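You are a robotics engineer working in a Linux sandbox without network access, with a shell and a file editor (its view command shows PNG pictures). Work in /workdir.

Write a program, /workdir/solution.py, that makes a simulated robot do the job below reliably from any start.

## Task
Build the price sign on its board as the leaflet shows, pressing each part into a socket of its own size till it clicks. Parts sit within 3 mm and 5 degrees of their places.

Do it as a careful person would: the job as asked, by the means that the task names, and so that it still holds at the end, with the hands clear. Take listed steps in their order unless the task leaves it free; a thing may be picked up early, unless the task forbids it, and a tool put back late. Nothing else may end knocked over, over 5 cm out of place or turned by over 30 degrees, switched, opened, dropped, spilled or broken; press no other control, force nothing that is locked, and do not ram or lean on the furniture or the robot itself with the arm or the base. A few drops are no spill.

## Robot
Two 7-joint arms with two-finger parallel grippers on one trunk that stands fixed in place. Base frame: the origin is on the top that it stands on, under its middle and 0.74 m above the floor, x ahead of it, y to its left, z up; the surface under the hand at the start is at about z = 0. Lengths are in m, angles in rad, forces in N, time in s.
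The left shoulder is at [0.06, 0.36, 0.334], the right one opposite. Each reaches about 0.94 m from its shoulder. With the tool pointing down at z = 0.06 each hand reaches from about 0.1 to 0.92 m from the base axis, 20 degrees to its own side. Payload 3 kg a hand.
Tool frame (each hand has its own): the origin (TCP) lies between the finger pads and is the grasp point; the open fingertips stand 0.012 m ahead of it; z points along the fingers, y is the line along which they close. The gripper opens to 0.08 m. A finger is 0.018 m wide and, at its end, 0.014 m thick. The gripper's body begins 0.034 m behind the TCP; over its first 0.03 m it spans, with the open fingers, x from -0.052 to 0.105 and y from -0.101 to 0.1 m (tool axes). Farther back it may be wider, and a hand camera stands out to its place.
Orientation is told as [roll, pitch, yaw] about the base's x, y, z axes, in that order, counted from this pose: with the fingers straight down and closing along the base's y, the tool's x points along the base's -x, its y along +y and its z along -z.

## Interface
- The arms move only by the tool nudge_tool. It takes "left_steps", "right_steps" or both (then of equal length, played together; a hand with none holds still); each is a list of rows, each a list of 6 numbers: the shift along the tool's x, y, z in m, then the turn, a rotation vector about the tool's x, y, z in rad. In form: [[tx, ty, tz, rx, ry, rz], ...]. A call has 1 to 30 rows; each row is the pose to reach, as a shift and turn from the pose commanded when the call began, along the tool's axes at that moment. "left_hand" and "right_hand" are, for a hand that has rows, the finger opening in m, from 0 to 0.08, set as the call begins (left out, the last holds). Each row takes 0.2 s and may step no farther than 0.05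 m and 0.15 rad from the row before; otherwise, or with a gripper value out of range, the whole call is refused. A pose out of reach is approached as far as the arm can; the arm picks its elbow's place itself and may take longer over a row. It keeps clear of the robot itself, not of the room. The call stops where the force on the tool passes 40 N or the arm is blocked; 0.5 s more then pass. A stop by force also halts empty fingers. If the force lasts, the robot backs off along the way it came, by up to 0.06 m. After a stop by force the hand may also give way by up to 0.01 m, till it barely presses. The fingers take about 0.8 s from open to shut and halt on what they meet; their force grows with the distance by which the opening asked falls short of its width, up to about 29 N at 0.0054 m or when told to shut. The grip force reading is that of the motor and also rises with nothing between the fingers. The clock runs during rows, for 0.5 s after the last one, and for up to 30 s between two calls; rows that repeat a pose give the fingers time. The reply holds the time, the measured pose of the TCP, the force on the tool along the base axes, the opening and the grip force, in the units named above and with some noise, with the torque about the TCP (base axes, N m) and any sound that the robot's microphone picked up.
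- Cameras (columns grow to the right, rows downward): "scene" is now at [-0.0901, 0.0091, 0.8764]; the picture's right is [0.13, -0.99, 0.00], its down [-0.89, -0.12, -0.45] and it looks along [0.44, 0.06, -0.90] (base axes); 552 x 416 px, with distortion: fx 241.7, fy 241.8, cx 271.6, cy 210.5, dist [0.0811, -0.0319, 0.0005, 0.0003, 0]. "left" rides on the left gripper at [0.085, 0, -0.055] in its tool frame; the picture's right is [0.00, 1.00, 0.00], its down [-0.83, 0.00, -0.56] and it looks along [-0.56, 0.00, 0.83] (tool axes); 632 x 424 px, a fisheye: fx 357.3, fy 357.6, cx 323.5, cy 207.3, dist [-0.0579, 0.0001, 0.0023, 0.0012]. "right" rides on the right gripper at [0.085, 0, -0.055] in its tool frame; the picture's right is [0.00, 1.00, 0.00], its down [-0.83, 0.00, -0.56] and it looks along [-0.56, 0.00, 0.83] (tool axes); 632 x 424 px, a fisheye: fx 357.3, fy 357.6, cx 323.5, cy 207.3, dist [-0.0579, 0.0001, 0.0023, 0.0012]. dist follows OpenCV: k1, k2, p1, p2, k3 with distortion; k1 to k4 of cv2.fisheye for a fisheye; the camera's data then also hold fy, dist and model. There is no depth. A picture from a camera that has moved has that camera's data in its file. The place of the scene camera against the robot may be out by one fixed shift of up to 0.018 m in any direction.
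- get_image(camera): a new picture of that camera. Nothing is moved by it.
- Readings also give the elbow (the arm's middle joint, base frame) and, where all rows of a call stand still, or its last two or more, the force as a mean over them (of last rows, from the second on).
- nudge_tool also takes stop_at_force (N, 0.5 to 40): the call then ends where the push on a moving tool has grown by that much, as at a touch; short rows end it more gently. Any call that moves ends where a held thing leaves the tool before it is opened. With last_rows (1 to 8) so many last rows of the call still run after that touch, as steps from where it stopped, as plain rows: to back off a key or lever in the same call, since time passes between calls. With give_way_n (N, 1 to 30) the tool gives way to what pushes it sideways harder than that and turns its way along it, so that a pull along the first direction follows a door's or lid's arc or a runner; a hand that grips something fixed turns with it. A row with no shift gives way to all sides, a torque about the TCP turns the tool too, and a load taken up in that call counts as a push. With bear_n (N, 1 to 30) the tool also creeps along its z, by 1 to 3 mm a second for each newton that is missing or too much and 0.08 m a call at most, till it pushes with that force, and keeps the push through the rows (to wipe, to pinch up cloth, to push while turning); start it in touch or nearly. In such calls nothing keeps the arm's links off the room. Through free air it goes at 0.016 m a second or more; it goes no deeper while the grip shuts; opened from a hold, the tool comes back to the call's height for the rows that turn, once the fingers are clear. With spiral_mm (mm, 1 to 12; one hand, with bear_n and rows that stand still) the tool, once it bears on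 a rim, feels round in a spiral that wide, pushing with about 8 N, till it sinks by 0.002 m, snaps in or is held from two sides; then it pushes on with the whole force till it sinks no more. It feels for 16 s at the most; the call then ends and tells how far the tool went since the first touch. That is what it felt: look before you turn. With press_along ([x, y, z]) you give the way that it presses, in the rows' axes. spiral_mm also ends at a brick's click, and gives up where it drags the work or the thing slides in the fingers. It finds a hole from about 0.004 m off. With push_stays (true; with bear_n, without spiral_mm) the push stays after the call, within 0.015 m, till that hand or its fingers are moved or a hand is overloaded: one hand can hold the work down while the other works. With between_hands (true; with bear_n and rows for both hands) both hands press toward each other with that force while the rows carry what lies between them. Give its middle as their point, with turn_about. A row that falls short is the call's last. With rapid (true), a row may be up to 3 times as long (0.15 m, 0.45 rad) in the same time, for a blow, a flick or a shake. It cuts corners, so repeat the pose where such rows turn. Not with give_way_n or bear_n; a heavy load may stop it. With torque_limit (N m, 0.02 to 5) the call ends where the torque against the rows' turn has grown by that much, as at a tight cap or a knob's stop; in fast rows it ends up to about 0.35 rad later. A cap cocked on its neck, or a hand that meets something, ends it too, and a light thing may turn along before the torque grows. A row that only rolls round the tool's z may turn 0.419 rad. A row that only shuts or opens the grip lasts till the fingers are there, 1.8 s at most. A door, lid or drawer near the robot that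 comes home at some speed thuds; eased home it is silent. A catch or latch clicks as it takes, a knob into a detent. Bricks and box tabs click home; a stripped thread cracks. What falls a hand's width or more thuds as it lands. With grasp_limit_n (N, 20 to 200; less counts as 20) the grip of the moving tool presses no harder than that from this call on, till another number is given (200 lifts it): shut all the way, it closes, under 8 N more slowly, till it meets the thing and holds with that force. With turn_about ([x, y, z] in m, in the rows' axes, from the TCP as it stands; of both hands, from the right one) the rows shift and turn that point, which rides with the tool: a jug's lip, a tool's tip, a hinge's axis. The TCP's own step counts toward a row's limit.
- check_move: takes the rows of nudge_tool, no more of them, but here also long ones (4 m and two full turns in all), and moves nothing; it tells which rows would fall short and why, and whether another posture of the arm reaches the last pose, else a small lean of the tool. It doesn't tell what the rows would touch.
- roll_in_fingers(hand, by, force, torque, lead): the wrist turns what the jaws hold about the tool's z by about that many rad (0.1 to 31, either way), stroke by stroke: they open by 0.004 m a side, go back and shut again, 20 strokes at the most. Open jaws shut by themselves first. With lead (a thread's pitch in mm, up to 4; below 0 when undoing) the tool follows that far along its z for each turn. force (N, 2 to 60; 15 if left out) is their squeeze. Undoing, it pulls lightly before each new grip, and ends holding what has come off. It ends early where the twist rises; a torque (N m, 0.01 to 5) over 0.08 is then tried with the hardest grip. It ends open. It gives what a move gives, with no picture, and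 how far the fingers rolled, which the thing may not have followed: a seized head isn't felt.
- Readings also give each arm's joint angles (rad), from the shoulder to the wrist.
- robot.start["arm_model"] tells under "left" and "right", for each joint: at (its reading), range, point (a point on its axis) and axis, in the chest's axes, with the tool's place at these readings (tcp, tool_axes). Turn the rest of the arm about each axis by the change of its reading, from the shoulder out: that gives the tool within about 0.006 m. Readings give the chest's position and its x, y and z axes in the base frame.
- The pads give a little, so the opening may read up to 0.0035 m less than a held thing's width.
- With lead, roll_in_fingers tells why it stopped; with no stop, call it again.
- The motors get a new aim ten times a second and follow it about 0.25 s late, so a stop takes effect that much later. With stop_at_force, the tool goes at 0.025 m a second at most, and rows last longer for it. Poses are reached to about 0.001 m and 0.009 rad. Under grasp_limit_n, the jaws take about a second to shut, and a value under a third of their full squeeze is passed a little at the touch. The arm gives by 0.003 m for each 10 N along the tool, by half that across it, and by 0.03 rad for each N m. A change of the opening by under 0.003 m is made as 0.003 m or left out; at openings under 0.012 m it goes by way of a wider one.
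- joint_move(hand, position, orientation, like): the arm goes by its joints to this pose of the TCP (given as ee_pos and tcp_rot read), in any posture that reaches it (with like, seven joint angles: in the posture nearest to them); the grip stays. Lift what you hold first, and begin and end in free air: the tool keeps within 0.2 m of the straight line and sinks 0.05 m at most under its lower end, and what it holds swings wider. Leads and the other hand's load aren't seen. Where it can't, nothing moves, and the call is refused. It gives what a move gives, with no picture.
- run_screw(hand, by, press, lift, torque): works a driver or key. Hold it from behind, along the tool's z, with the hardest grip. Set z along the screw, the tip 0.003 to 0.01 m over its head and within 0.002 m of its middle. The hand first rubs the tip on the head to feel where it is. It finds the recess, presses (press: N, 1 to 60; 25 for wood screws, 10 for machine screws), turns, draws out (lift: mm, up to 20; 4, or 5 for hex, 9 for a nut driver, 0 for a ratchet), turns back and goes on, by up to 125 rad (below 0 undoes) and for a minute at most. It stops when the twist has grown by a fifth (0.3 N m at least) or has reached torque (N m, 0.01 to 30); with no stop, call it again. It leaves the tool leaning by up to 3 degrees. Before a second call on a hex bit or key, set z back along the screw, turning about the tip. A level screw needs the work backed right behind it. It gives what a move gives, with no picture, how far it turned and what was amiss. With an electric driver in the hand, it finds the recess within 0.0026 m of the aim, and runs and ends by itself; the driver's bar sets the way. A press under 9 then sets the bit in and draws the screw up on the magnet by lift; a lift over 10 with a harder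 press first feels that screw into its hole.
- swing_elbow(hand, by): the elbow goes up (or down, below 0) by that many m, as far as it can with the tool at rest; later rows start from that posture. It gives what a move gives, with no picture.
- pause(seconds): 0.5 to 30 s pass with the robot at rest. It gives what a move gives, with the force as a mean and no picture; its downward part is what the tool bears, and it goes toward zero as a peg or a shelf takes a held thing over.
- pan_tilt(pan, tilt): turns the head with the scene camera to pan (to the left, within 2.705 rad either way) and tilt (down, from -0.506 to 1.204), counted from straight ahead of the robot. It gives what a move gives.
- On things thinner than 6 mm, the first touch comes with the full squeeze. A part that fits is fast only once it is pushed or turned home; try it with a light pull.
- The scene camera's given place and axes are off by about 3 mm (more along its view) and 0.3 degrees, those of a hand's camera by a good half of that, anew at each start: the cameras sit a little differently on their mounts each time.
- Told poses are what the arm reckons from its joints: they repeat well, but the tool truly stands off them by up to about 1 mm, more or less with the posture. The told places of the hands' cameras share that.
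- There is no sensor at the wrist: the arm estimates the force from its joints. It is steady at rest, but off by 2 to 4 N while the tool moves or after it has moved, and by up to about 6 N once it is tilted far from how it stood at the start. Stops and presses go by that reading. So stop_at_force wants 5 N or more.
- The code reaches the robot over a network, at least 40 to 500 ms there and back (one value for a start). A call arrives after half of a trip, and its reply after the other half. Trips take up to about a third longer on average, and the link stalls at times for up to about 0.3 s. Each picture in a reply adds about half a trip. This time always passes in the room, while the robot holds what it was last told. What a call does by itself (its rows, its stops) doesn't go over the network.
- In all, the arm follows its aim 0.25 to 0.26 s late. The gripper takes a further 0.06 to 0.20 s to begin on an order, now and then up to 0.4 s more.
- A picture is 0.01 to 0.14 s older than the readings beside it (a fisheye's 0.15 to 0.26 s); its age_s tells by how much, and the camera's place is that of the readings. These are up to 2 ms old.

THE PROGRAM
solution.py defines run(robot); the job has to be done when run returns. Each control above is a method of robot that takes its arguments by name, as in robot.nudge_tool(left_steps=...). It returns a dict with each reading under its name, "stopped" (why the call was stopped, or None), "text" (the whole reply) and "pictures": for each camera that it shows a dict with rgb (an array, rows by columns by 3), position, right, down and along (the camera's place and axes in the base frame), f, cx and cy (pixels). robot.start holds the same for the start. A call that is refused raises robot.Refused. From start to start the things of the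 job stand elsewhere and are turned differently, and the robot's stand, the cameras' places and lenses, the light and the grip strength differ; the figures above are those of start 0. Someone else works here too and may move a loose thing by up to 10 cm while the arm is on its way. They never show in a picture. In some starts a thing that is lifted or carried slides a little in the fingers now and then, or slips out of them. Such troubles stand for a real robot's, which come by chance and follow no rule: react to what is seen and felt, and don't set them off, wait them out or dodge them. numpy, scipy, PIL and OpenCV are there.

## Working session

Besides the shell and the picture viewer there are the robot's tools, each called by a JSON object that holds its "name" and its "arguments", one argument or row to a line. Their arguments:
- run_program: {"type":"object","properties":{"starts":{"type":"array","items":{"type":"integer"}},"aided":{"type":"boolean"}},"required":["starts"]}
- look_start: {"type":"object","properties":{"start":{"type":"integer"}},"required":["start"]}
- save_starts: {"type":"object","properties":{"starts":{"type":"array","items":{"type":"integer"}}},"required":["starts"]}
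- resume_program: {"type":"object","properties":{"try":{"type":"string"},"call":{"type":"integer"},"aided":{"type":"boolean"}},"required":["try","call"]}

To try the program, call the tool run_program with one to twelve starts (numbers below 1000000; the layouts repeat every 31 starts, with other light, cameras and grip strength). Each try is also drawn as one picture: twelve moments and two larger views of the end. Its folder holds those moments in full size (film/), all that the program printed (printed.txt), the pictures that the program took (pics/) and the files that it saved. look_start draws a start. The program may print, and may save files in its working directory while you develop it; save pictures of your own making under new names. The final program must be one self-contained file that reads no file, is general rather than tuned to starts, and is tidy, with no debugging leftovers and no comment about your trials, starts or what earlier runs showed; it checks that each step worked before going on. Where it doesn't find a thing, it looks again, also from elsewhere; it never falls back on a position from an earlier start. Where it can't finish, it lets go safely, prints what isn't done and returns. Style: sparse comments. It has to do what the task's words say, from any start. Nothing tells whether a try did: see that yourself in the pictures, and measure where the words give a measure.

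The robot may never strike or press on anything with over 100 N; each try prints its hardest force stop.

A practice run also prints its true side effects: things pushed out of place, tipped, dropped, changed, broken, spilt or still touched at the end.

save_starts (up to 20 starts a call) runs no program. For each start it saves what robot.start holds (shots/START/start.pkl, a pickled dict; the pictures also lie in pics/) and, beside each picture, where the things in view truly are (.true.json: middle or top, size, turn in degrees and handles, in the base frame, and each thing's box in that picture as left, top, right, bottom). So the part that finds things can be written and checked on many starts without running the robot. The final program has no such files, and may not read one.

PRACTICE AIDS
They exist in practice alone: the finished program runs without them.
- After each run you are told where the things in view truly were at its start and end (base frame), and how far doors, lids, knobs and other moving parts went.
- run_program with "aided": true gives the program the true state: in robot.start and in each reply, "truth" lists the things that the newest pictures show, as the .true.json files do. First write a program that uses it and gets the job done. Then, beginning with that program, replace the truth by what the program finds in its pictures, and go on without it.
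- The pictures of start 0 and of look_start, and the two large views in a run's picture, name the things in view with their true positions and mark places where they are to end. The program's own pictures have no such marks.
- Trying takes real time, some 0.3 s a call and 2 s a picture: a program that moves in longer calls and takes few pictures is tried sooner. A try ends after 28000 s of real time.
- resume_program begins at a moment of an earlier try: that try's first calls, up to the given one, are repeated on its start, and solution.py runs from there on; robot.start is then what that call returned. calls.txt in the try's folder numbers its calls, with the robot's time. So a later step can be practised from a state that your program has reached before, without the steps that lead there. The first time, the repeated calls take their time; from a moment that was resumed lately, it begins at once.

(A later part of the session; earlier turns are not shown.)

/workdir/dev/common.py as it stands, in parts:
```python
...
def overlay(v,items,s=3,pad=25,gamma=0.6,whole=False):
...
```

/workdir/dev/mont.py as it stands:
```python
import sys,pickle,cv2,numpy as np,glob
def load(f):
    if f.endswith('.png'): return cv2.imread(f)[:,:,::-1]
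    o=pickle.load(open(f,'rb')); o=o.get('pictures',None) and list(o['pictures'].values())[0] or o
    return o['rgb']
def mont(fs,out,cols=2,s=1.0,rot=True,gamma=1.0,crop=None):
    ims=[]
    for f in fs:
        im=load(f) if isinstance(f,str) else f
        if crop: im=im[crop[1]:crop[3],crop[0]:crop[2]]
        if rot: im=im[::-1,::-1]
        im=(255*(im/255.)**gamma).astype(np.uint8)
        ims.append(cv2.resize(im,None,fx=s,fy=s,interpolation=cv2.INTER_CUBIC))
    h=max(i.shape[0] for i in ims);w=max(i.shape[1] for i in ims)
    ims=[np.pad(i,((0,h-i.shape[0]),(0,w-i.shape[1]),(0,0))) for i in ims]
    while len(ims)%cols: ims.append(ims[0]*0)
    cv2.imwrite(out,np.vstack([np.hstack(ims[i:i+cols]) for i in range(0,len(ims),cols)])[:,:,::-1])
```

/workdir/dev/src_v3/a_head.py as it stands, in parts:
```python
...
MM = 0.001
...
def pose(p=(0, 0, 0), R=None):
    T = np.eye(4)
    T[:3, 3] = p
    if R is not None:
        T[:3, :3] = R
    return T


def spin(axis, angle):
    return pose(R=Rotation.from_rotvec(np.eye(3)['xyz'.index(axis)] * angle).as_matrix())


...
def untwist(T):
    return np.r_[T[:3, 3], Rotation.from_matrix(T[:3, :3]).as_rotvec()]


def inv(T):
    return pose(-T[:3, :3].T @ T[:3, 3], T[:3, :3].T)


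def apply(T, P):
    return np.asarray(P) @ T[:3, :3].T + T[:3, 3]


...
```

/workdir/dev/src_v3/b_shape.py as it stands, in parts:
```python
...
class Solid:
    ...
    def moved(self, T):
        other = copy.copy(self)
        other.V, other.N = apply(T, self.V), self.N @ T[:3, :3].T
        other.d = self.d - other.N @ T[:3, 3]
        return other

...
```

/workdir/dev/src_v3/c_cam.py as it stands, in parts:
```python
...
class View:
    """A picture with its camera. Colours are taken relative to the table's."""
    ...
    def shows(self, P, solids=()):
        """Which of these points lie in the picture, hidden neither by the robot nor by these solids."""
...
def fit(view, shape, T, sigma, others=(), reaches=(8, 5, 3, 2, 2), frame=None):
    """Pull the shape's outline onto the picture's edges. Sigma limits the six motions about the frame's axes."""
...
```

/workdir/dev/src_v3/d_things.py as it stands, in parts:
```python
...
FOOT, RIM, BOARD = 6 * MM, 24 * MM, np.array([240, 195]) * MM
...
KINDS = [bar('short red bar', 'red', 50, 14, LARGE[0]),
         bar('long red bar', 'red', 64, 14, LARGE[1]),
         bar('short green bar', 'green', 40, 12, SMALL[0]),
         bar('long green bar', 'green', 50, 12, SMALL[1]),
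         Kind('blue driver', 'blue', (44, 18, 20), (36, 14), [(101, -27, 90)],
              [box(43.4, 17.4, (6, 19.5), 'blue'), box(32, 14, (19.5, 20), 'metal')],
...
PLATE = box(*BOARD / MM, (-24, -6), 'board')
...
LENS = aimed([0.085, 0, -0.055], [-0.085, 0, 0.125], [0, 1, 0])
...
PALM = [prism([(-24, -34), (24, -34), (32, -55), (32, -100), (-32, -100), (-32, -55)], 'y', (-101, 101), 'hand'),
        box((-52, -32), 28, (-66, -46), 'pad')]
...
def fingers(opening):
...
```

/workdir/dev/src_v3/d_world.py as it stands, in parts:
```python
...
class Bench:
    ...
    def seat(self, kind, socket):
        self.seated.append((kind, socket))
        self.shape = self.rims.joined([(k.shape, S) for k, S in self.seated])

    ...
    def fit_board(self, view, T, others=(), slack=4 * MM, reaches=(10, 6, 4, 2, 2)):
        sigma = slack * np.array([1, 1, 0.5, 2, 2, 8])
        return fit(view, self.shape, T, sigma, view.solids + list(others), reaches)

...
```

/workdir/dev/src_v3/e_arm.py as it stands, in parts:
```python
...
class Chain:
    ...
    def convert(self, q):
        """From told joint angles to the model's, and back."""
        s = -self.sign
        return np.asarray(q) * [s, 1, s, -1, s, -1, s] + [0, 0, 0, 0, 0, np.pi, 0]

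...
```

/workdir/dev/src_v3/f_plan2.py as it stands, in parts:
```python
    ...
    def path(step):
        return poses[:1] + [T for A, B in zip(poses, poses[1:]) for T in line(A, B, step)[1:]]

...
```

{"name": "run_program", "arguments": {
  "starts": [200,201,202,203,204,205,206,207,208,209,210,211]
}}

```text
start 200: the program ran to its end; ended at 1027 s after 640 calls; force stops 0; side effects: none; picture: runs/033_start200/film.png
truly, at the start (base frame, m): sign board middle [0.255, -0.011, 0.012], turned -93.0 degrees; short red bar middle [0.107, 0.222, 0.007], turned -75.0 degrees; short red bar middle [0.113, 0.144, 0.007], turned -91.0 degrees; short red bar middle [0.214, 0.177, 0.007], turned -134.0 degrees; long red bar middle [0.378, 0.322, 0.007], turned -42.0 degrees; long red bar middle [0.457, 0.29, 0.007], turned -78.0 degrees; long red bar middle [0.459, 0.035, 0.007], turned -133.0 degrees; long red bar middle [0.377, 0.234, 0.007], turned 8.0 degrees; short green bar middle [0.537, -0.227, 0.006], turned 56.0 degrees; short green bar middle [0.271, -0.404, 0.006], turned 110.0 degrees; short green bar middle [0.482, -0.2, 0.006], turned -86.0 degrees; long green bar middle [0.466, -0.143, 0.006], turned 91.0 degrees; long green bar middle [0.386, -0.286, 0.006], turned -36.0 degrees; long green bar middle [0.527, -0.362, 0.006], turned 69.0 degrees; long green bar middle [0.344, -0.212, 0.006], turned -163.0 degrees; yellow dot middle [0.452, -0.022, 0.007], turned -147.0 degrees
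truly, at the end (base frame, m): sign board middle [0.269, -0.013, 0.012], turned -93.0 degrees; short red bar middle [0.19, 0.057, 0.027], turned 87.0 degrees; short red bar middle [0.258, 0.054, 0.027], turned 87.0 degrees; short red bar middle [0.326, 0.051, 0.027], turned 87.0 degrees; long red bar middle [0.225, 0.082, 0.027], turned 87.0 degrees; long red bar middle [0.223, 0.029, 0.027], turned 87.0 degrees; long red bar middle [0.291, 0.025, 0.027], turned -93.0 degrees; long red bar middle [0.293, 0.079, 0.027], turned 87.0 degrees; short green bar middle [0.238, -0.053, 0.027], turned 87.0 degrees; short green bar middle [0.292, -0.056, 0.027], turned -92.0 degrees; short green bar middle [0.184, -0.051, 0.027], turned 87.0 degrees; long green bar middle [0.21, -0.074, 0.027], turned -92.0 degrees; long green bar middle [0.264, -0.077, 0.027], turned -93.0 degrees; long green bar middle [0.266, -0.033, 0.027], turned -93.0 degrees; long green bar middle [0.212, -0.03, 0.027], turned -93.0 degrees; yellow dot middle [0.187, -0.001, 0.027], turned 177.0 degrees
Trying again: the fingers missed the short green bar
The sign is built.

start 201: the program ran to its end; ended at 1024 s after 655 calls; force stops 0; side effects: none; picture: runs/033_start201/film.png
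truly, at the start (base frame, m): sign board middle [0.325, 0.1, 0.012], turned -90.0 degrees; short red bar middle [0.389, 0.301, 0.007], turned 85.0 degrees; short red bar middle [0.163, 0.208, 0.007], turned -143.0 degrees; short red bar middle [0.405, 0.385, 0.007], turned 19.0 degrees; long red bar middle [0.569, 0.369, 0.007], turned -60.0 degrees; long red bar middle [0.279, 0.369, 0.007], turned -68.0 degrees; long red bar middle [0.377, 0.469, 0.007], turned 56.0 degrees; long red bar middle [0.477, 0.111, 0.007], turned 43.0 degrees; short green bar middle [0.118, -0.246, 0.006], turned -101.0 degrees; short green bar middle [0.096, 0.066, 0.006], turned 4.0 degrees; short green bar middle [0.384, -0.261, 0.006], turned 147.0 degrees; long green bar middle [0.361, -0.21, 0.006], turned 70.0 degrees; long green bar middle [0.514, -0.19, 0.006], turned 172.0 degrees; long green bar middle [0.172, -0.106, 0.006], turned -20.0 degrees; long green bar middle [0.286, -0.147, 0.006], turned 45.0 degrees; yellow dot middle [0.24, 0.274, 0.007], turned 92.0 degrees
truly, at the end (base frame, m): sign board middle [0.322, 0.101, 0.012], turned -90.0 degrees; short red bar middle [0.307, 0.167, 0.027], turned 90.0 degrees; short red bar middle [0.375, 0.167, 0.027], turned 90.0 degrees; short red bar middle [0.239, 0.167, 0.027], turned 90.0 degrees; long red bar middle [0.273, 0.194, 0.027], turned 90.0 degrees; long red bar middle [0.342, 0.14, 0.027], turned 90.0 degrees; long red bar middle [0.274, 0.14, 0.027], turned 91.0 degrees; long red bar middle [0.341, 0.194, 0.027], turned -89.0 degrees; short green bar middle [0.239, 0.059, 0.027], turned 90.0 degrees; short green bar middle [0.293, 0.059, 0.027], turned 90.0 degrees; short green bar middle [0.347, 0.059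, 0.027], turned -90.0 degrees; long green bar middle [0.32, 0.081, 0.027], turned 90.0 degrees; long green bar middle [0.32, 0.037, 0.027], turned -90.0 degrees; long green bar middle [0.266, 0.037, 0.027], turned -90.0 degrees; long green bar middle [0.266, 0.081, 0.027], turned -90.0 degrees; yellow dot middle [0.24, 0.109, 0.027], turned -180.0 degrees
The sign is built.

start 202: the program ran to its end; ended at 1047 s after 637 calls; force stops 0; side effects: none; picture: runs/033_start202/film.png
truly, at the start (base frame, m): sign board middle [0.325, 0.15, 0.012], turned -90.0 degrees; short red bar middle [0.407, 0.55, 0.007], turned 95.0 degrees; short red bar middle [0.291, 0.419, 0.007], turned 180.0 degrees; long red bar middle [0.346, 0.532, 0.007], turned 130.0 degrees; long red bar middle [0.4, 0.354, 0.007], turned -40.0 degrees; long red bar middle [0.47, 0.322, 0.007], turned -21.0 degrees; short green bar middle [0.427, -0.289, 0.006], turned -161.0 degrees; short green bar middle [0.365, -0.071, 0.006], turned 157.0 degrees; short green bar middle [0.464, -0.007, 0.006], turned -21.0 degrees; long green bar middle [0.165, 0.085, 0.006], turned 35.0 degrees; long green bar middle [0.454, -0.116, 0.006], turned 150.0 degrees; long green bar middle [0.225, -0.042, 0.006], turned 0.0 degrees; long green bar middle [0.495, -0.199, 0.006], turned 111.0 degrees; yellow dot middle [0.43, 0.423, 0.007], turned 32.0 degrees; blue driver middle [0.134, -0.117, 0.01], turned -32.0 degrees; black visor middle [0.26, 0.327, 0.006], turned -139.0 degrees
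truly, at the end (base frame, m): sign board middle [0.322, 0.148, 0.012], turned -90.0 degrees; short red bar middle [0.376, 0.214, 0.027], turned -90.0 degrees; short red bar middle [0.308, 0.214, 0.027], turned 90.0 degrees; short red bar middle [0.24, 0.214, 0.027], turned -90.0 degrees; long red bar middle [0.342, 0.187, 0.027], turned 90.0 degrees; long red bar middle [0.342, 0.241, 0.027], turned 90.0 degrees; long red bar middle [0.274, 0.187, 0.027], turned 90.0 degrees; long red bar middle [0.274, 0.241, 0.027], turned -90.0 degrees; short green bar middle [0.293, 0.106, 0.027], turned -90.0 degrees; short green bar middle [0.347, 0.106, 0.027], turned -90.0 degrees; short green bar middle [0.239, 0.106, 0.027], turned 90.0 degrees; long green bar middle [0.266, 0.128, 0.027], turned -90.0 degrees; long green bar middle [0.32, 0.128, 0.027], turned 90.0 degrees; long green bar middle [0.266, 0.084, 0.027], turned 90.0 degrees; long green bar middle [0.32, 0.084, 0.027], turned -90.0 degrees; yellow dot middle [0.24, 0.156, 0.027], turned -180.0 degrees
The sign is built.

start 203: the program ran to its end; ended at 1452 s after 723 calls; force stops 0; side effects: none; picture: runs/033_start203/film.png
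truly, at the start (base frame, m): sign board middle [0.276, 0.067, 0.012], turned -178.0 degrees; short red bar middle [0.343, 0.309, 0.007], turned 41.0 degrees; short red bar middle [0.468, 0.186, 0.007], turned 57.0 degrees; short red bar middle [0.464, 0.016, 0.007], turned -150.0 degrees; long red bar middle [0.204, 0.315, 0.007], turned 106.0 degrees; long red bar middle [0.46, 0.318, 0.007], turned -176.0 degrees; long red bar middle [0.369, 0.463, 0.007], turned 65.0 degrees; long red bar middle [0.216, 0.418, 0.007], turned -113.0 degrees; short green bar middle [0.505, -0.3, 0.006], turned -152.0 degrees; short green bar middle [0.407, -0.256, 0.006], turned -66.0 degrees; short green bar middle [0.144, -0.277, 0.006], turned 86.0 degrees; long green bar middle [0.117, -0.093, 0.006], turned -33.0 degrees; long green bar middle [0.321, -0.299, 0.006], turned -170.0 degrees; long green bar middle [0.358, -0.171, 0.006], turned 7.0 degrees; long green bar middle [0.213, -0.164, 0.006], turned 89.0 degrees; yellow dot middle [0.377, 0.24, 0.007], turned 144.0 degrees
truly, at the end (base frame, m): sign board middle [0.273, 0.062, 0.012], turned -178.0 degrees; short red bar middle [0.338, 0.078, 0.027], turned 2.0 degrees; short red bar middle [0.336, 0.146, 0.027], turned 1.0 degrees; short red bar middle [0.341, 0.01, 0.027], turned -178.0 degrees; long red bar middle [0.31, 0.111, 0.027], turned -178.0 degrees; long red bar middle [0.366, 0.045, 0.027], turned 2.0 degrees; long red bar middle [0.364, 0.113, 0.027], turned 1.0 degrees; long red bar middle [0.312, 0.043, 0.027], turned -178.0 degrees; short green bar middle [0.228, 0.143, 0.027], turned -178.0 degrees; short green bar middle [0.232, 0.035, 0.027], turned -178.0 degrees; short green bar middle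 [0.23, 0.089, 0.027], turned -178.0 degrees; long green bar middle [0.251, 0.117, 0.027], turned -178.0 degrees; long green bar middle [0.207, 0.116, 0.027], turned -178.0 degrees; long green bar middle [0.209, 0.062, 0.027], turned -178.0 degrees; long green bar middle [0.253, 0.063, 0.027], turned -178.0 degrees; yellow dot middle [0.278, 0.144, 0.027], turned 92.0 degrees
Trying again: the short red bar slipped out
Trying again: the long green bar slipped out
The sign is built.

start 204: the program ran to its end; ended at 1011 s after 677 calls; force stops 0; side effects: none; picture: runs/033_start204/film.png
truly, at the start (base frame, m): sign board middle [0.325, 0.1, 0.012], turned -90.0 degrees; short red bar middle [0.309, 0.26, 0.007], turned -177.0 degrees; short red bar middle [0.441, 0.265, 0.007], turned 135.0 degrees; short red bar middle [0.32, 0.5, 0.007], turned -157.0 degrees; long red bar middle [0.157, 0.033, 0.007], turned -150.0 degrees; long red bar middle [0.325, 0.34, 0.007], turned 105.0 degrees; long red bar middle [0.218, 0.264, 0.007], turned -77.0 degrees; long red bar middle [0.246, 0.518, 0.007], turned -9.0 degrees; short green bar middle [0.478, 0.072, 0.006], turned -23.0 degrees; short green bar middle [0.122, -0.211, 0.006], turned -71.0 degrees; short green bar middle [0.257, -0.224, 0.006], turned -3.0 degrees; long green bar middle [0.226, -0.133, 0.006], turned 91.0 degrees; long green bar middle [0.124, -0.092, 0.006], turned -70.0 degrees; long green bar middle [0.342, -0.211, 0.006], turned 129.0 degrees; long green bar middle [0.5, -0.201, 0.006], turned 29.0 degrees; yellow dot middle [0.495, 0.204, 0.007], turned 20.0 degrees
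truly, at the end (base frame, m): sign board middle [0.322, 0.097, 0.012], turned -89.0 degrees; short red bar middle [0.306, 0.163, 0.027], turned 91.0 degrees; short red bar middle [0.374, 0.165, 0.027], turned 91.0 degrees; short red bar middle [0.238, 0.162, 0.027], turned -89.0 degrees; long red bar middle [0.273, 0.135, 0.027], turned -89.0 degrees; long red bar middle [0.272, 0.189, 0.027], turned 91.0 degrees; long red bar middle [0.34, 0.191, 0.027], turned -89.0 degrees; long red bar middle [0.341, 0.137, 0.027], turned 91.0 degrees; short green bar middle [0.24, 0.054, 0.027], turned 91.0 degrees; short green bar middle [0.294, 0.055, 0.027], turned 91.0 degrees; short green bar middle [0.348, 0.056, 0.027], turned 91.0 degrees; long green bar middle [0.321, 0.033, 0.027], turned -89.0 degrees; long green bar middle [0.32, 0.077, 0.027], turned -89.0 degrees; long green bar middle [0.266, 0.076, 0.027], turned -89.0 degrees; long green bar middle [0.267, 0.032, 0.027], turned -89.0 degrees; yellow dot middle [0.24, 0.104, 0.027], turned 1.0 degrees
Trying again: the fingers missed the long red bar
The sign is built.

start 205: the program ran to its end; ended at 1045 s after 597 calls; force stops 0; side effects: none; picture: runs/033_start205/film.png
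truly, at the start (base frame, m): sign board middle [0.252, 0.087, 0.012], turned -96.0 degrees; short red bar middle [0.406, 0.094, 0.007], turned 125.0 degrees; short red bar middle [0.457, 0.292, 0.007], turned 61.0 degrees; short red bar middle [0.552, 0.363, 0.007], turned -168.0 degrees; long red bar middle [0.253, 0.266, 0.007], turned -78.0 degrees; long red bar middle [0.403, 0.244, 0.007], turned -18.0 degrees; long red bar middle [0.287, 0.34, 0.007], turned -48.0 degrees; long red bar middle [0.245, 0.425, 0.007], turned -8.0 degrees; short green bar middle [0.173, -0.177, 0.006], turned -69.0 degrees; short green bar middle [0.524, -0.247, 0.006], turned -156.0 degrees; short green bar middle [0.259, -0.153, 0.006], turned -74.0 degrees; long green bar middle [0.453, -0.102, 0.006], turned 45.0 degrees; long green bar middle [0.337, -0.198, 0.006], turned -113.0 degrees; long green bar middle [0.473, -0.183, 0.006], turned 27.0 degrees; long green bar middle [0.459, -0.331, 0.006], turned -53.0 degrees; yellow dot middle [0.424, 0.409, 0.007], turned 25.0 degrees
truly, at the end (base frame, m): sign board middle [0.25, 0.084, 0.012], turned -95.0 degrees; short red bar middle [0.242, 0.151, 0.027], turned 85.0 degrees; short red bar middle [0.31, 0.145, 0.027], turned 85.0 degrees; short red bar middle [0.174, 0.158, 0.027], turned 85.0 degrees; long red bar middle [0.211, 0.181, 0.027], turned 85.0 degrees; long red bar middle [0.206, 0.128, 0.027], turned 85.0 degrees; long red bar middle [0.273, 0.121, 0.027], turned 84.0 degrees; long red bar middle [0.278, 0.175, 0.027], turned 85.0 degrees; short green bar middle [0.163, 0.05, 0.027], turned 84.0 degrees; short green bar middle [0.271, 0.04, 0.027], turned 85.0 degrees; short green bar middle [0.217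, 0.045, 0.027], turned 84.0 degrees; long green bar middle [0.188, 0.026, 0.027], turned 85.0 degrees; long green bar middle [0.192, 0.07, 0.027], turned -95.0 degrees; long green bar middle [0.242, 0.021, 0.027], turned -95.0 degrees; long green bar middle [0.246, 0.065, 0.027], turned 85.0 degrees; yellow dot middle [0.169, 0.1, 0.027], turned 175.0 degrees
The sign is built.

start 206: the program ran to its end; ended at 1127 s after 661 calls; force stops 0; side effects: none; picture: runs/033_start206/film.png
truly, at the start (base frame, m): sign board middle [0.274, 0.004, 0.012], turned -157.0 degrees; short red bar middle [0.387, 0.423, 0.007], turned -163.0 degrees; short red bar middle [0.263, 0.277, 0.007], turned 69.0 degrees; short red bar middle [0.46, -0.001, 0.007], turned 59.0 degrees; long red bar middle [0.354, 0.206, 0.007], turned 73.0 degrees; long red bar middle [0.456, 0.385, 0.007], turned 168.0 degrees; long red bar middle [0.35, 0.275, 0.007], turned -95.0 degrees; long red bar middle [0.479, 0.178, 0.007], turned -11.0 degrees; short green bar middle [0.218, -0.2, 0.006], turned -177.0 degrees; short green bar middle [0.495, -0.256, 0.006], turned 119.0 degrees; short green bar middle [0.256, -0.31, 0.006], turned -60.0 degrees; long green bar middle [0.348, -0.312, 0.006], turned 108.0 degrees; long green bar middle [0.489, -0.344, 0.006], turned 22.0 degrees; long green bar middle [0.204, -0.276, 0.006], turned -5.0 degrees; long green bar middle [0.301, -0.167, 0.006], turned 86.0 degrees; yellow dot middle [0.261, 0.373, 0.007], turned -142.0 degrees
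truly, at the end (base frame, m): sign board middle [0.272, 0.002, 0.012], turned -157.0 degrees; short red bar middle [0.327, 0.041, 0.027], turned -157.0 degrees; short red bar middle [0.3, 0.103, 0.027], turned 23.0 degrees; short red bar middle [0.354, -0.022, 0.027], turned 23.0 degrees; long red bar middle [0.289, 0.062, 0.027], turned -157.0 degrees; long red bar middle [0.315, -0.001, 0.027], turned -157.0 degrees; long red bar middle [0.338, 0.083, 0.027], turned -157.0 degrees; long red bar middle [0.365, 0.02, 0.027], turned -157.0 degrees; short green bar middle [0.222, 0.012, 0.027], turned 23.0 degrees; short green bar middle [0.243, -0.037, 0.027], turned -157.0 degrees; short green bar middle [0.201, 0.062, 0.027], turned -157.0 degrees; long green bar middle [0.191, 0.029, 0.027], turned -157.0 degrees; long green bar middle [0.252, -0.004, 0.027], turned 23.0 degrees; long green bar middle [0.212, -0.021, 0.027], turned -157.0 degrees; long green bar middle [0.231, 0.046, 0.027], turned -157.0 degrees; yellow dot middle [0.247, 0.081, 0.027], turned 113.0 degrees
Trying again: the short red bar slipped out
The sign is built.

start 207: the program ran to its end; ended at 1011 s after 651 calls; force stops 1, the hardest at 40 N; side effects: none; picture: runs/033_start207/film.png
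truly, at the start (base frame, m): sign board middle [0.395, 0.046, 0.012], turned -88.0 degrees; short red bar middle [0.174, 0.269, 0.007], turned 91.0 degrees; short red bar middle [0.241, 0.122, 0.007], turned -85.0 degrees; short red bar middle [0.558, 0.277, 0.007], turned -9.0 degrees; long red bar middle [0.255, 0.236, 0.007], turned -121.0 degrees; long red bar middle [0.246, 0.386, 0.007], turned 62.0 degrees; long red bar middle [0.403, 0.392, 0.007], turned 35.0 degrees; long red bar middle [0.237, 0.02, 0.007], turned 151.0 degrees; short green bar middle [0.235, -0.07, 0.006], turned 9.0 degrees; short green bar middle [0.29, -0.302, 0.006], turned 71.0 degrees; short green bar middle [0.387, -0.404, 0.006], turned 158.0 degrees; long green bar middle [0.364, -0.161, 0.006], turned 147.0 degrees; long green bar middle [0.517, -0.229, 0.006], turned 4.0 degrees; long green bar middle [0.489, -0.292, 0.006], turned 97.0 degrees; long green bar middle [0.149, -0.211, 0.006], turned 143.0 degrees; yellow dot middle [0.241, 0.311, 0.007], turned -25.0 degrees
truly, at the end (base frame, m): sign board middle [0.381, 0.067, 0.012], turned -88.0 degrees; short red bar middle [0.364, 0.132, 0.027], turned 92.0 degrees; short red bar middle [0.432, 0.135, 0.027], turned 92.0 degrees; short red bar middle [0.296, 0.13, 0.027], turned 92.0 degrees; long red bar middle [0.331, 0.104, 0.027], turned 92.0 degrees; long red bar middle [0.329, 0.158, 0.027], turned 92.0 degrees; long red bar middle [0.399, 0.107, 0.027], turned 92.0 degrees; long red bar middle [0.397, 0.161, 0.027], turned 92.0 degrees; short green bar middle [0.407, 0.026, 0.027], turned 92.0 degrees; short green bar middle [0.299, 0.022, 0.027], turned 92.0 degrees; short green bar middle [0.353, 0.024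, 0.027], turned -88.0 degrees; long green bar middle [0.326, 0.045, 0.027], turned -88.0 degrees; long green bar middle [0.327, 0.001, 0.027], turned -88.0 degrees; long green bar middle [0.381, 0.003, 0.027], turned -88.0 degrees; long green bar middle [0.379, 0.047, 0.027], turned -88.0 degrees; yellow dot middle [0.298, 0.072, 0.027], turned -178.0 degrees
The sign is built.

start 208: the program ran to its end; ended at 1108 s after 696 calls; force stops 0; side effects: none; picture: runs/033_start208/film.png
truly, at the start (base frame, m): sign board middle [0.372, 0.336, 0.012], turned 4.0 degrees; short red bar middle [0.539, 0.542, 0.007], turned 31.0 degrees; short red bar middle [0.117, 0.478, 0.007], turned 39.0 degrees; short red bar middle [0.186, 0.467, 0.007], turned -159.0 degrees; long red bar middle [0.471, 0.641, 0.007], turned 38.0 degrees; long red bar middle [0.098, 0.547, 0.007], turned 84.0 degrees; long red bar middle [0.197, 0.69, 0.007], turned 22.0 degrees; long red bar middle [0.415, 0.566, 0.007], turned 92.0 degrees; short green bar middle [0.418, 0.146, 0.006], turned -120.0 degrees; short green bar middle [0.223, -0.126, 0.006], turned 130.0 degrees; short green bar middle [0.331, -0.041, 0.006], turned -91.0 degrees; long green bar middle [0.324, -0.11, 0.006], turned -84.0 degrees; long green bar middle [0.418, 0.05, 0.006], turned -9.0 degrees; long green bar middle [0.31, 0.113, 0.006], turned 140.0 degrees; long green bar middle [0.104, -0.024, 0.006], turned -168.0 degrees; yellow dot middle [0.193, 0.574, 0.007], turned 178.0 degrees
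truly, at the end (base frame, m): sign board middle [0.369, 0.335, 0.012], turned 4.0 degrees; short red bar middle [0.309, 0.249, 0.027], turned 4.0 degrees; short red bar middle [0.304, 0.316, 0.027], turned -176.0 degrees; short red bar middle [0.3, 0.384, 0.027], turned -176.0 degrees; long red bar middle [0.28, 0.281, 0.027], turned -176.0 degrees; long red bar middle [0.329, 0.352, 0.027], turned -176.0 degrees; long red bar middle [0.275, 0.348, 0.027], turned -176.0 degrees; long red bar middle [0.334, 0.284, 0.027], turned -176.0 degrees; short green bar middle [0.413, 0.309, 0.027], turned -176.0 degrees; short green bar middle [0.409, 0.363, 0.027], turned -176.0 degrees; short green bar middle [0.417, 0.255, 0.027], turned -176.0 degrees; long green bar middle [0.389, 0.335, 0.027], turned -176.0 degrees; long green bar middle [0.433, 0.338, 0.027], turned 4.0 degrees; long green bar middle [0.437, 0.284, 0.027], turned -176.0 degrees; long green bar middle [0.393, 0.281, 0.027], turned -176.0 degrees; yellow dot middle [0.367, 0.253, 0.027], turned 94.0 degrees
The sign is built.

start 209: the program ran to its end; ended at 1091 s after 699 calls; force stops 1, the hardest at 40 N; side effects: none; picture: runs/033_start209/film.png
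truly, at the start (base frame, m): sign board middle [0.325, 0.0, 0.012], turned -90.0 degrees; short red bar middle [0.476, 0.147, 0.007], turned -81.0 degrees; short red bar middle [0.323, 0.298, 0.007], turned -66.0 degrees; short red bar middle [0.185, 0.114, 0.007], turned 151.0 degrees; long red bar middle [0.386, 0.163, 0.007], turned -75.0 degrees; long red bar middle [0.473, 0.029, 0.007], turned -159.0 degrees; long red bar middle [0.201, 0.298, 0.007], turned 141.0 degrees; long red bar middle [0.41, 0.409, 0.007], turned -3.0 degrees; short green bar middle [0.388, -0.206, 0.006], turned 162.0 degrees; short green bar middle [0.154, -0.14, 0.006], turned -115.0 degrees; short green bar middle [0.488, -0.039, 0.006], turned 31.0 degrees; long green bar middle [0.269, -0.396, 0.006], turned -172.0 degrees; long green bar middle [0.169, -0.012, 0.006], turned -173.0 degrees; long green bar middle [0.434, -0.379, 0.006], turned -104.0 degrees; long green bar middle [0.188, -0.197, 0.006], turned -112.0 degrees; yellow dot middle [0.374, 0.286, 0.007], turned 20.0 degrees
truly, at the end (base frame, m): sign board middle [0.32, 0.002, 0.012], turned -89.0 degrees; short red bar middle [0.237, 0.066, 0.027], turned 91.0 degrees; short red bar middle [0.305, 0.068, 0.027], turned 91.0 degrees; short red bar middle [0.373, 0.069, 0.027], turned 91.0 degrees; long red bar middle [0.339, 0.042, 0.027], turned 91.0 degrees; long red bar middle [0.271, 0.04, 0.027], turned -89.0 degrees; long red bar middle [0.338, 0.096, 0.027], turned 91.0 degrees; long red bar middle [0.27, 0.094, 0.027], turned 91.0 degrees; short green bar middle [0.238, -0.042, 0.027], turned 91.0 degrees; short green bar middle [0.346, -0.039, 0.027], turned 91.0 degrees; short green bar middle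 [0.292, -0.041, 0.027], turned 91.0 degrees; long green bar middle [0.266, -0.063, 0.027], turned -89.0 degrees; long green bar middle [0.32, -0.062, 0.027], turned 91.0 degrees; long green bar middle [0.265, -0.019, 0.027], turned -89.0 degrees; long green bar middle [0.319, -0.018, 0.027], turned -88.0 degrees; yellow dot middle [0.238, 0.008, 0.027], turned 1.0 degrees
The sign is built.

start 210: the program ran to its end; ended at 1090 s after 654 calls; force stops 2, the hardest at 40 N; side effects: none; picture: runs/033_start210/film.png
truly, at the start (base frame, m): sign board middle [0.285, -0.074, 0.012], turned 2.0 degrees; short red bar middle [0.478, 0.049, 0.007], turned -166.0 degrees; short red bar middle [0.3, 0.084, 0.007], turned 119.0 degrees; short red bar middle [0.43, 0.186, 0.007], turned 57.0 degrees; long red bar middle [0.395, 0.346, 0.007], turned 112.0 degrees; long red bar middle [0.291, 0.142, 0.007], turned -105.0 degrees; long red bar middle [0.229, 0.269, 0.007], turned -95.0 degrees; long red bar middle [0.541, 0.153, 0.007], turned -46.0 degrees; short green bar middle [0.457, -0.106, 0.006], turned 3.0 degrees; short green bar middle [0.447, -0.158, 0.006], turned 101.0 degrees; short green bar middle [0.346, -0.265, 0.006], turned 142.0 degrees; long green bar middle [0.285, -0.525, 0.006], turned 2.0 degrees; long green bar middle [0.541, -0.403, 0.006], turned -73.0 degrees; long green bar middle [0.279, -0.26, 0.006], turned 111.0 degrees; long green bar middle [0.373, -0.459, 0.006], turned -28.0 degrees; yellow dot middle [0.134, 0.187, 0.007], turned 165.0 degrees
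truly, at the end (base frame, m): sign board middle [0.274, -0.067, 0.012], turned 1.0 degrees; short red bar middle [0.209, -0.15, 0.027], turned 1.0 degrees; short red bar middle [0.207, -0.014, 0.027], turned 1.0 degrees; short red bar middle [0.208, -0.082, 0.027], turned 1.0 degrees; long red bar middle [0.235, -0.116, 0.027], turned 1.0 degrees; long red bar middle [0.234, -0.048, 0.027], turned -179.0 degrees; long red bar middle [0.18, -0.049, 0.027], turned -180.0 degrees; long red bar middle [0.181, -0.117, 0.027], turned -179.0 degrees; short green bar middle [0.316, -0.096, 0.027], turned 1.0 degrees; short green bar middle [0.315, -0.042, 0.027], turned 1.0 degrees; short green bar middle [0.317, -0.15, 0.027], turned 1.0 degrees; long green bar middle [0.338, -0.123, 0.027], turned 0.0 degrees; long green bar middle [0.338, -0.069, 0.027], turned 0.0 degrees; long green bar middle [0.294, -0.123, 0.027], turned -179.0 degrees; long green bar middle [0.294, -0.069, 0.027], turned 0.0 degrees; yellow dot middle [0.267, -0.15, 0.027], turned 91.0 degrees
The sign is built.

start 211: the program ran to its end; ended at 998 s after 600 calls; force stops 2, the hardest at 40 N; side effects: none; picture: runs/033_start211/film.png
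truly, at the start (base frame, m): sign board middle [0.324, 0.111, 0.012], turned -90.0 degrees; short red bar middle [0.291, 0.405, 0.007], turned 39.0 degrees; short red bar middle [0.341, 0.516, 0.007], turned 15.0 degrees; short red bar middle [0.179, 0.131, 0.007], turned -87.0 degrees; long red bar middle [0.466, 0.054, 0.007], turned -42.0 degrees; long red bar middle [0.256, 0.329, 0.007], turned -52.0 degrees; long red bar middle [0.45, 0.299, 0.007], turned 128.0 degrees; long red bar middle [0.549, 0.354, 0.007], turned 159.0 degrees; short green bar middle [0.284, -0.252, 0.006], turned -153.0 degrees; short green bar middle [0.323, -0.142, 0.006], turned -98.0 degrees; short green bar middle [0.49, -0.17, 0.006], turned -30.0 degrees; long green bar middle [0.195, -0.104, 0.006], turned -139.0 degrees; long green bar middle [0.264, -0.119, 0.006], turned 160.0 degrees; long green bar middle [0.09, 0.111, 0.006], turned -115.0 degrees; long green bar middle [0.173, -0.181, 0.006], turned -48.0 degrees; blue driver middle [0.375, -0.144, 0.01], turned 152.0 degrees
truly, at the end (base frame, m): sign board middle [0.322, 0.11, 0.012], turned -89.0 degrees; short red bar middle [0.239, 0.174, 0.027], turned 91.0 degrees; short red bar middle [0.307, 0.175, 0.027], turned -89.0 degrees; short red bar middle [0.375, 0.177, 0.027], turned 91.0 degrees; long red bar middle [0.341, 0.149, 0.027], turned 91.0 degrees; long red bar middle [0.273, 0.202, 0.027], turned 91.0 degrees; long red bar middle [0.273, 0.148, 0.027], turned 91.0 degrees; long red bar middle [0.341, 0.203, 0.027], turned 91.0 degrees; short green bar middle [0.24, 0.066, 0.027], turned 91.0 degrees; short green bar middle [0.294, 0.067, 0.027], turned 91.0 degrees; short green bar middle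 [0.348, 0.068, 0.027], turned 91.0 degrees; long green bar middle [0.266, 0.089, 0.027], turned -89.0 degrees; long green bar middle [0.267, 0.045, 0.027], turned -89.0 degrees; long green bar middle [0.32, 0.09, 0.027], turned -89.0 degrees; long green bar middle [0.321, 0.046, 0.027], turned 91.0 degrees; yellow dot middle [0.24, 0.116, 0.027], turned -179.0 degrees
The sign is built.
```

```bash
cd /workdir; ls runs/033_start200 runs/033_start200/film; cat runs/033_start200/printed.txt | cut -c1-300; ls runs/033_start200/pics | tail -4; cat runs/033_start200/pics/$(ls runs/033_start200/pics | grep json | tail -1) | head -c 900; python3 -c "
from PIL import Image; import glob
print(Image.open('runs/033_start200/film.png').size, [Image.open(f).size for f in sorted(glob.glob('runs/033_start200/film/*'))][-2:])"
```

```text
runs/033_start200:
calls.txt
film
film.png
pics
printed.txt
solution.py

runs/033_start200/film:
00_0s.png
01_57s.png
02_83s.png
03_120s.png
04_179s.png
05_256s.png
06_317s.png
07_439s.png
08_602s.png
09_792s.png
10_882s.png
11_1027s.png
Trying again: the fingers missed the short green bar
The sign is built.
684_right.json
684_right.png
689_right.json
689_right.png
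{"position": [0.3499, -0.0354, 0.1472], "right": [-0.999, 0.0444, -0.0058], "down": [0.0331, 0.8204, 0.5708], "along": [0.03, 0.5701, -0.821], "f": 357.3, "cx": 323.5, "cy": 207.3, "fy": 357.6, "dist": [-0.0579, 0.0001, 0.0023, 0.0012], "model": "fisheye", "age_s": 0.199}(1280, 1000) [(640, 400), (640, 400)]
```

View /workdir/runs/033_start203/film.png

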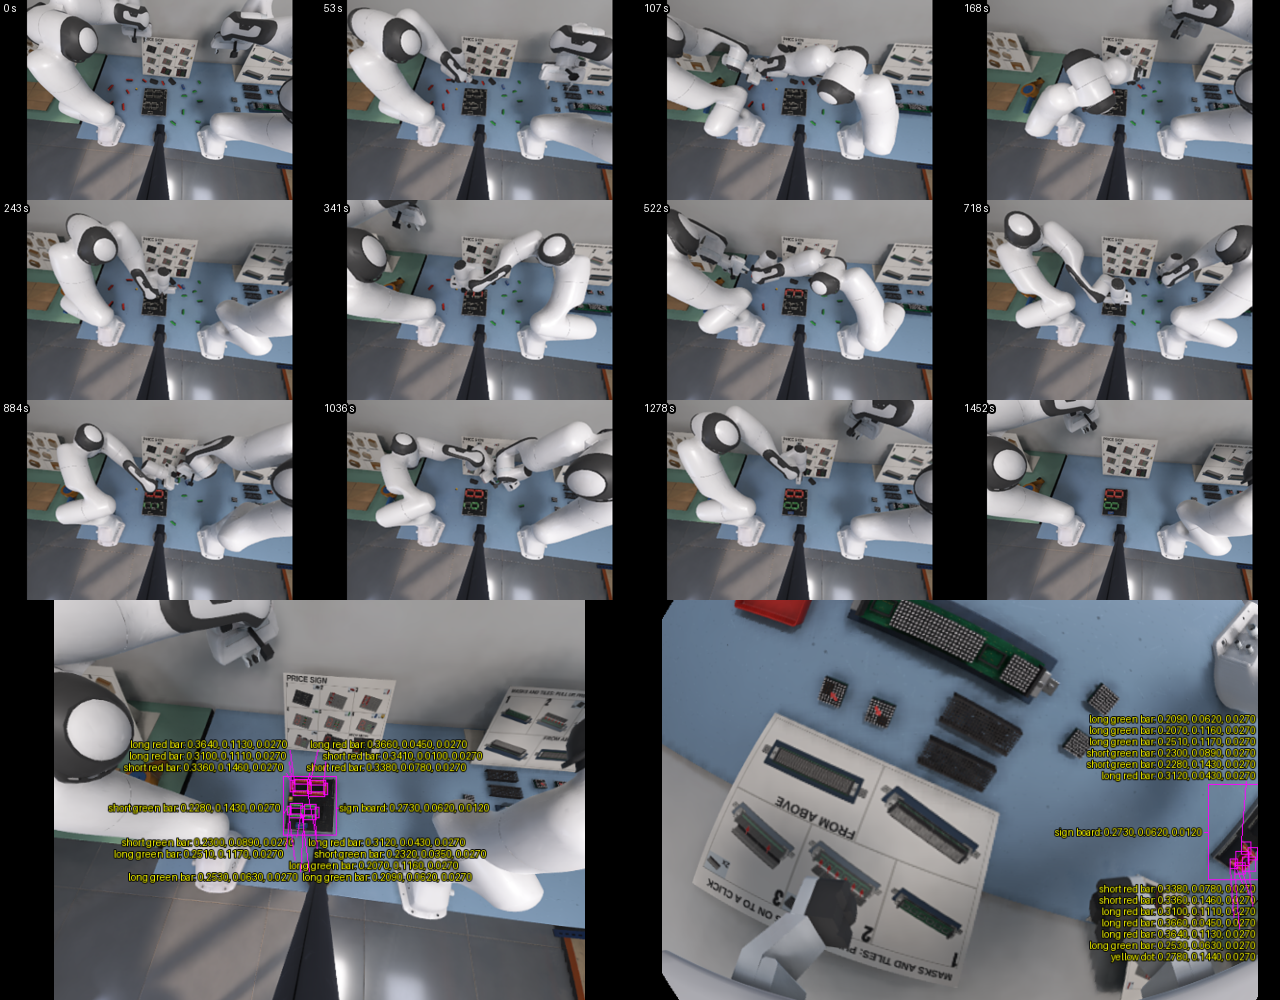

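```bash
cd /workdir/dev; export OMP_NUM_THREADS=1; cat > final.py <<'E'
# usage: final.py RUN start:x,y,deg ...   (true end pose of the board)
from common import *
from PIL import Image
def load(f):
    c=json.load(open(f)); c['rgb']=np.array(Image.open(f[:-4]+'png').convert('RGB'))
    v=View(c); tool=v.T@inv(LENS); v.solids=[s.moved(tool) for s in fingers(0.02)+PALM]; return v
rows=[]
for a in sys.argv[2:]:
    s,p=a.split(':'); x,y,deg=map(float,p.split(','))
    fs=sorted(glob.glob(f'/workdir/runs/{sys.argv[1]}_start{s}/pics/*.json'),key=lambda f:int(os.path.basename(f).split('_')[0]))[-24:]
    b=Bench(); b.board=pose([x*MM,y*MM,RIM])@spin('z',np.radians(deg))
    for k in KINDS[:4]+KINDS[5:6]:
        for S in k.sockets: b.seat(k,S)
    views=[load(f) for f in fs]; row=[]; txt=[]
    for k,S in [(KINDS[4],KINDS[4].sockets[0])]+[(KINDS[6],S) for S in KINDS[6].sockets]:
        best=None
        for i,v in enumerate(views):
            V=apply(b.board@S,k.shape.V); d=np.linalg.norm(V.mean(0)-v.eye)
            if d>0.26 or v.shows(V).mean()<0.85: continue
            f=b.fit_board(v,b.board)
            if f.score<0.5: continue
            g=fit(v,k.shape,f.T@S,[1*MM,1*MM,2*MM,0.02,0.02,0.03],v.solids+([] if k.finned else [PLATE.moved(f.T)]),(3,2,2))
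            m=g.score*np.sqrt(g.count)+0.1*i
            if best is None or m>best[0]: best=(m,v,f.T@S,g,i)
        if best is None: row.append(np.zeros((200,200,3),np.uint8)); txt.append('none'); continue
        _,v,T,g,i=best; o=untwist(inv(T)@g.T)
        txt.append(f'{k.name[-6:]} pic-{len(views)-i} s={g.score:.2f} d={np.round(o[:3]/MM,1)} {np.degrees(np.linalg.norm(o[3:])):.1f}deg')
        im=overlay(v,[(k.shape,T,v.solids)],s=3,pad=12,gamma=0.5); sc=200/max(im.shape); im=cv2.resize(im,None,fx=sc,fy=sc,interpolation=cv2.INTER_AREA)[:200,:200]
        im=cv2.copyMakeBorder(im,0,200-im.shape[0],0,200-im.shape[1],0); row.append(im)
    cv2.putText(row[0],s,(2,190),0,0.6,(255,255,255),2); rows.append(np.hstack(row)); print(s,' | '.join(txt))
while len(rows)%3: rows.append(rows[0]*0)
cv2.imwrite('m0.png',np.vstack([np.hstack(rows[i:i+3]) for i in range(0,len(rows),3)])[...,::-1])
E
python3 final.py 033 200:269,-13,-93 201:322,101,-90 202:322,148,-90 203:273,62,-178 204:322,97,-89 205:250,84,-95 206:272,2,-157 207:381,67,-88 208:369,335,4 209:320,2,-89 210:274,-67,1 211:322,110,-89
cat > meas.py <<'E'
# lines: start board_x board_y deg | x y pairs in the truth's order (3 short red, 4 long red, 3 short green, 4 long green, dot)
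from common import *
for l in sys.stdin:
    v=np.array(l.split(),float); B=pose([v[1]*MM,v[2]*MM,0])@spin('z',np.radians(v[3])); P=v[4:].reshape(-1,2)*MM; i=0; worst=0
    for k in KINDS[:4]+KINDS[5:6]:
        S=np.array([(B@S)[:2,3] for S in k.sockets]); D=cdist(P[i:i+len(S)],S); i+=len(S)
        assert len(set(D.argmin(1)))==len(S); worst=max(worst,D.min(1).max())
    print(int(v[0]),'%.1f mm'%(worst/MM),end='; ')
E
python3 meas.py <<'E'
200 269 -13 -93 190 57 258 54 326 51 225 82 223 29 291 25 293 79 238 -53 292 -56 184 -51 210 -74 264 -77 266 -33 212 -30 187 -1
201 322 101 -90 307 167 375 167 239 167 273 194 342 140 274 140 341 194 239 59 293 59 347 59 320 81 320 37 266 37 266 81 240 109
202 322 148 -90 376 214 308 214 240 214 342 187 342 241 274 187 274 241 293 106 347 106 239 106 266 128 320 128 266 84 320 84 240 156
203 273 62 -178 338 78 336 146 341 10 310 111 366 45 364 113 312 43 228 143 232 35 230 89 251 117 207 116 209 62 253 63 278 144
204 322 97 -89 306 163 374 165 238 162 273 135 272 189 340 191 341 137 240 54 294 55 348 56 321 33 320 77 266 76 267 32 240 104
205 250 84 -95 242 151 310 145 174 158 211 181 206 128 273 121 278 175 163 50 271 40 217 45 188 26 192 70 242 21 246 65 169 100
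206 272 2 -157 327 41 300 103 354 -22 289 62 315 -1 338 83 365 20 222 12 243 -37 201 62 191 29 252 -4 212 -21 231 46 247 81
207 381 67 -88 364 132 432 135 296 130 331 104 329 158 399 107 397 161 407 26 299 22 353 24 326 45 327 1 381 3 379 47 298 72
208 369 335 4 309 249 304 316 300 384 280 281 329 352 275 348 334 284 413 309 409 363 417 255 389 335 433 338 437 284 393 281 367 253
209 320 2 -89 237 66 305 68 373 69 339 42 271 40 338 96 270 94 238 -42 346 -39 292 -41 266 -63 320 -62 265 -19 319 -18 238 8
210 274 -67 1 209 -150 207 -14 208 -82 235 -116 234 -48 180 -49 181 -117 316 -96 315 -42 317 -150 338 -123 338 -69 294 -123 294 -69 267 -150
211 322 110 -89 239 174 307 175 375 177 341 149 273 202 273 148 341 203 240 66 294 67 348 68 266 89 267 45 320 90 321 46 240 116
E
```

```text
200 driver pic-7 s=0.94 d=[ 0.3 -0.3  1.4] 1.1deg | visor pic-1 s=0.87 d=[0.3 1.1 0.8] 1.7deg | visor pic-7 s=0.54 d=[-0.9  0.7 -1.2] 0.5deg
201 driver pic-9 s=0.95 d=[-0.3 -0.3 -0.5] 0.7deg | visor pic-1 s=0.74 d=[-0.2  1.1  0.4] 0.8deg | visor pic-9 s=0.52 d=[ 0.4  0.7 -1. ] 0.7deg
202 driver pic-11 s=0.94 d=[ 0.3 -0.3  1.5] 0.8deg | visor pic-1 s=0.52 d=[-0.5  0.6 -0.6] 1.6deg | visor pic-9 s=0.56 d=[-0.5  1.   0. ] 1.1deg
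203 driver pic-1 s=0.87 d=[ 0.9 -0.5  2.2] 1.9deg | visor pic-9 s=0.56 d=[-0.7  0.1 -0.6] 0.2deg | visor pic-1 s=0.32 d=[-0.3 -0.4  0.2] 0.4deg
204 driver pic-1 s=0.94 d=[-0.4 -0.9 -0.7] 0.8deg | visor pic-5 s=0.74 d=[ 0.1 -0.9 -1.4] 1.3deg | visor pic-1 s=0.50 d=[ 0.5  0.8 -0.9] 0.7deg
205 driver pic-7 s=0.95 d=[-0.5 -1.1 -0.8] 1.2deg | visor pic-1 s=0.72 d=[0.  1.3 1.5] 1.4deg | visor pic-4 s=0.48 d=[ 0.3  0.9 -0.6] 0.9deg
206 driver pic-3 s=0.91 d=[-0.4 -0.6 -0.5] 0.6deg | visor pic-7 s=0.77 d=[0.2 1.1 1.3] 1.5deg | visor pic-1 s=0.70 d=[ 0.6  0.3 -0.9] 0.4deg
207 none | visor pic-4 s=0.61 d=[-0.  -1.   1.2] 1.6deg | none
208 driver pic-11 s=0.94 d=[-0.4 -0.5 -0.2] 1.2deg | visor pic-1 s=0.74 d=[-0.   1.1  0.5] 1.4deg | visor pic-9 s=0.36 d=[ 0.7  0.1 -1.2] 1.1deg
209 driver pic-9 s=0.92 d=[ 0.5 -0.3  1.5] 0.7deg | visor pic-24 s=0.49 d=[-0.2  1.3  0.4] 0.7deg | visor pic-9 s=0.55 d=[-0.3  1.1  0.2] 0.5deg
210 driver pic-7 s=0.88 d=[-0.3 -0.5 -0.1] 0.7deg | visor pic-1 s=0.70 d=[0.9 0.8 4. ] 0.9deg | visor pic-15 s=0.43 d=[0.  0.4 0.4] 0.7deg
211 driver pic-1 s=0.95 d=[ 0.5 -0.4  1.7] 1.1deg | visor pic-7 s=0.74 d=[ 0.2  1.2 -0.1] 0.8deg | visor pic-1 s=0.48 d=[-0.9  0.8 -1.9] 1.5deg
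200 1.0 mm; 201 1.0 mm; 202 0.0 mm; 203 0.8 mm; 204 1.4 mm; 205 1.1 mm; 206 1.0 mm; 207 0.8 mm; 208 0.7 mm; 209 0.9 mm; 210 1.5 mm; 211 0.8 mm; 
```

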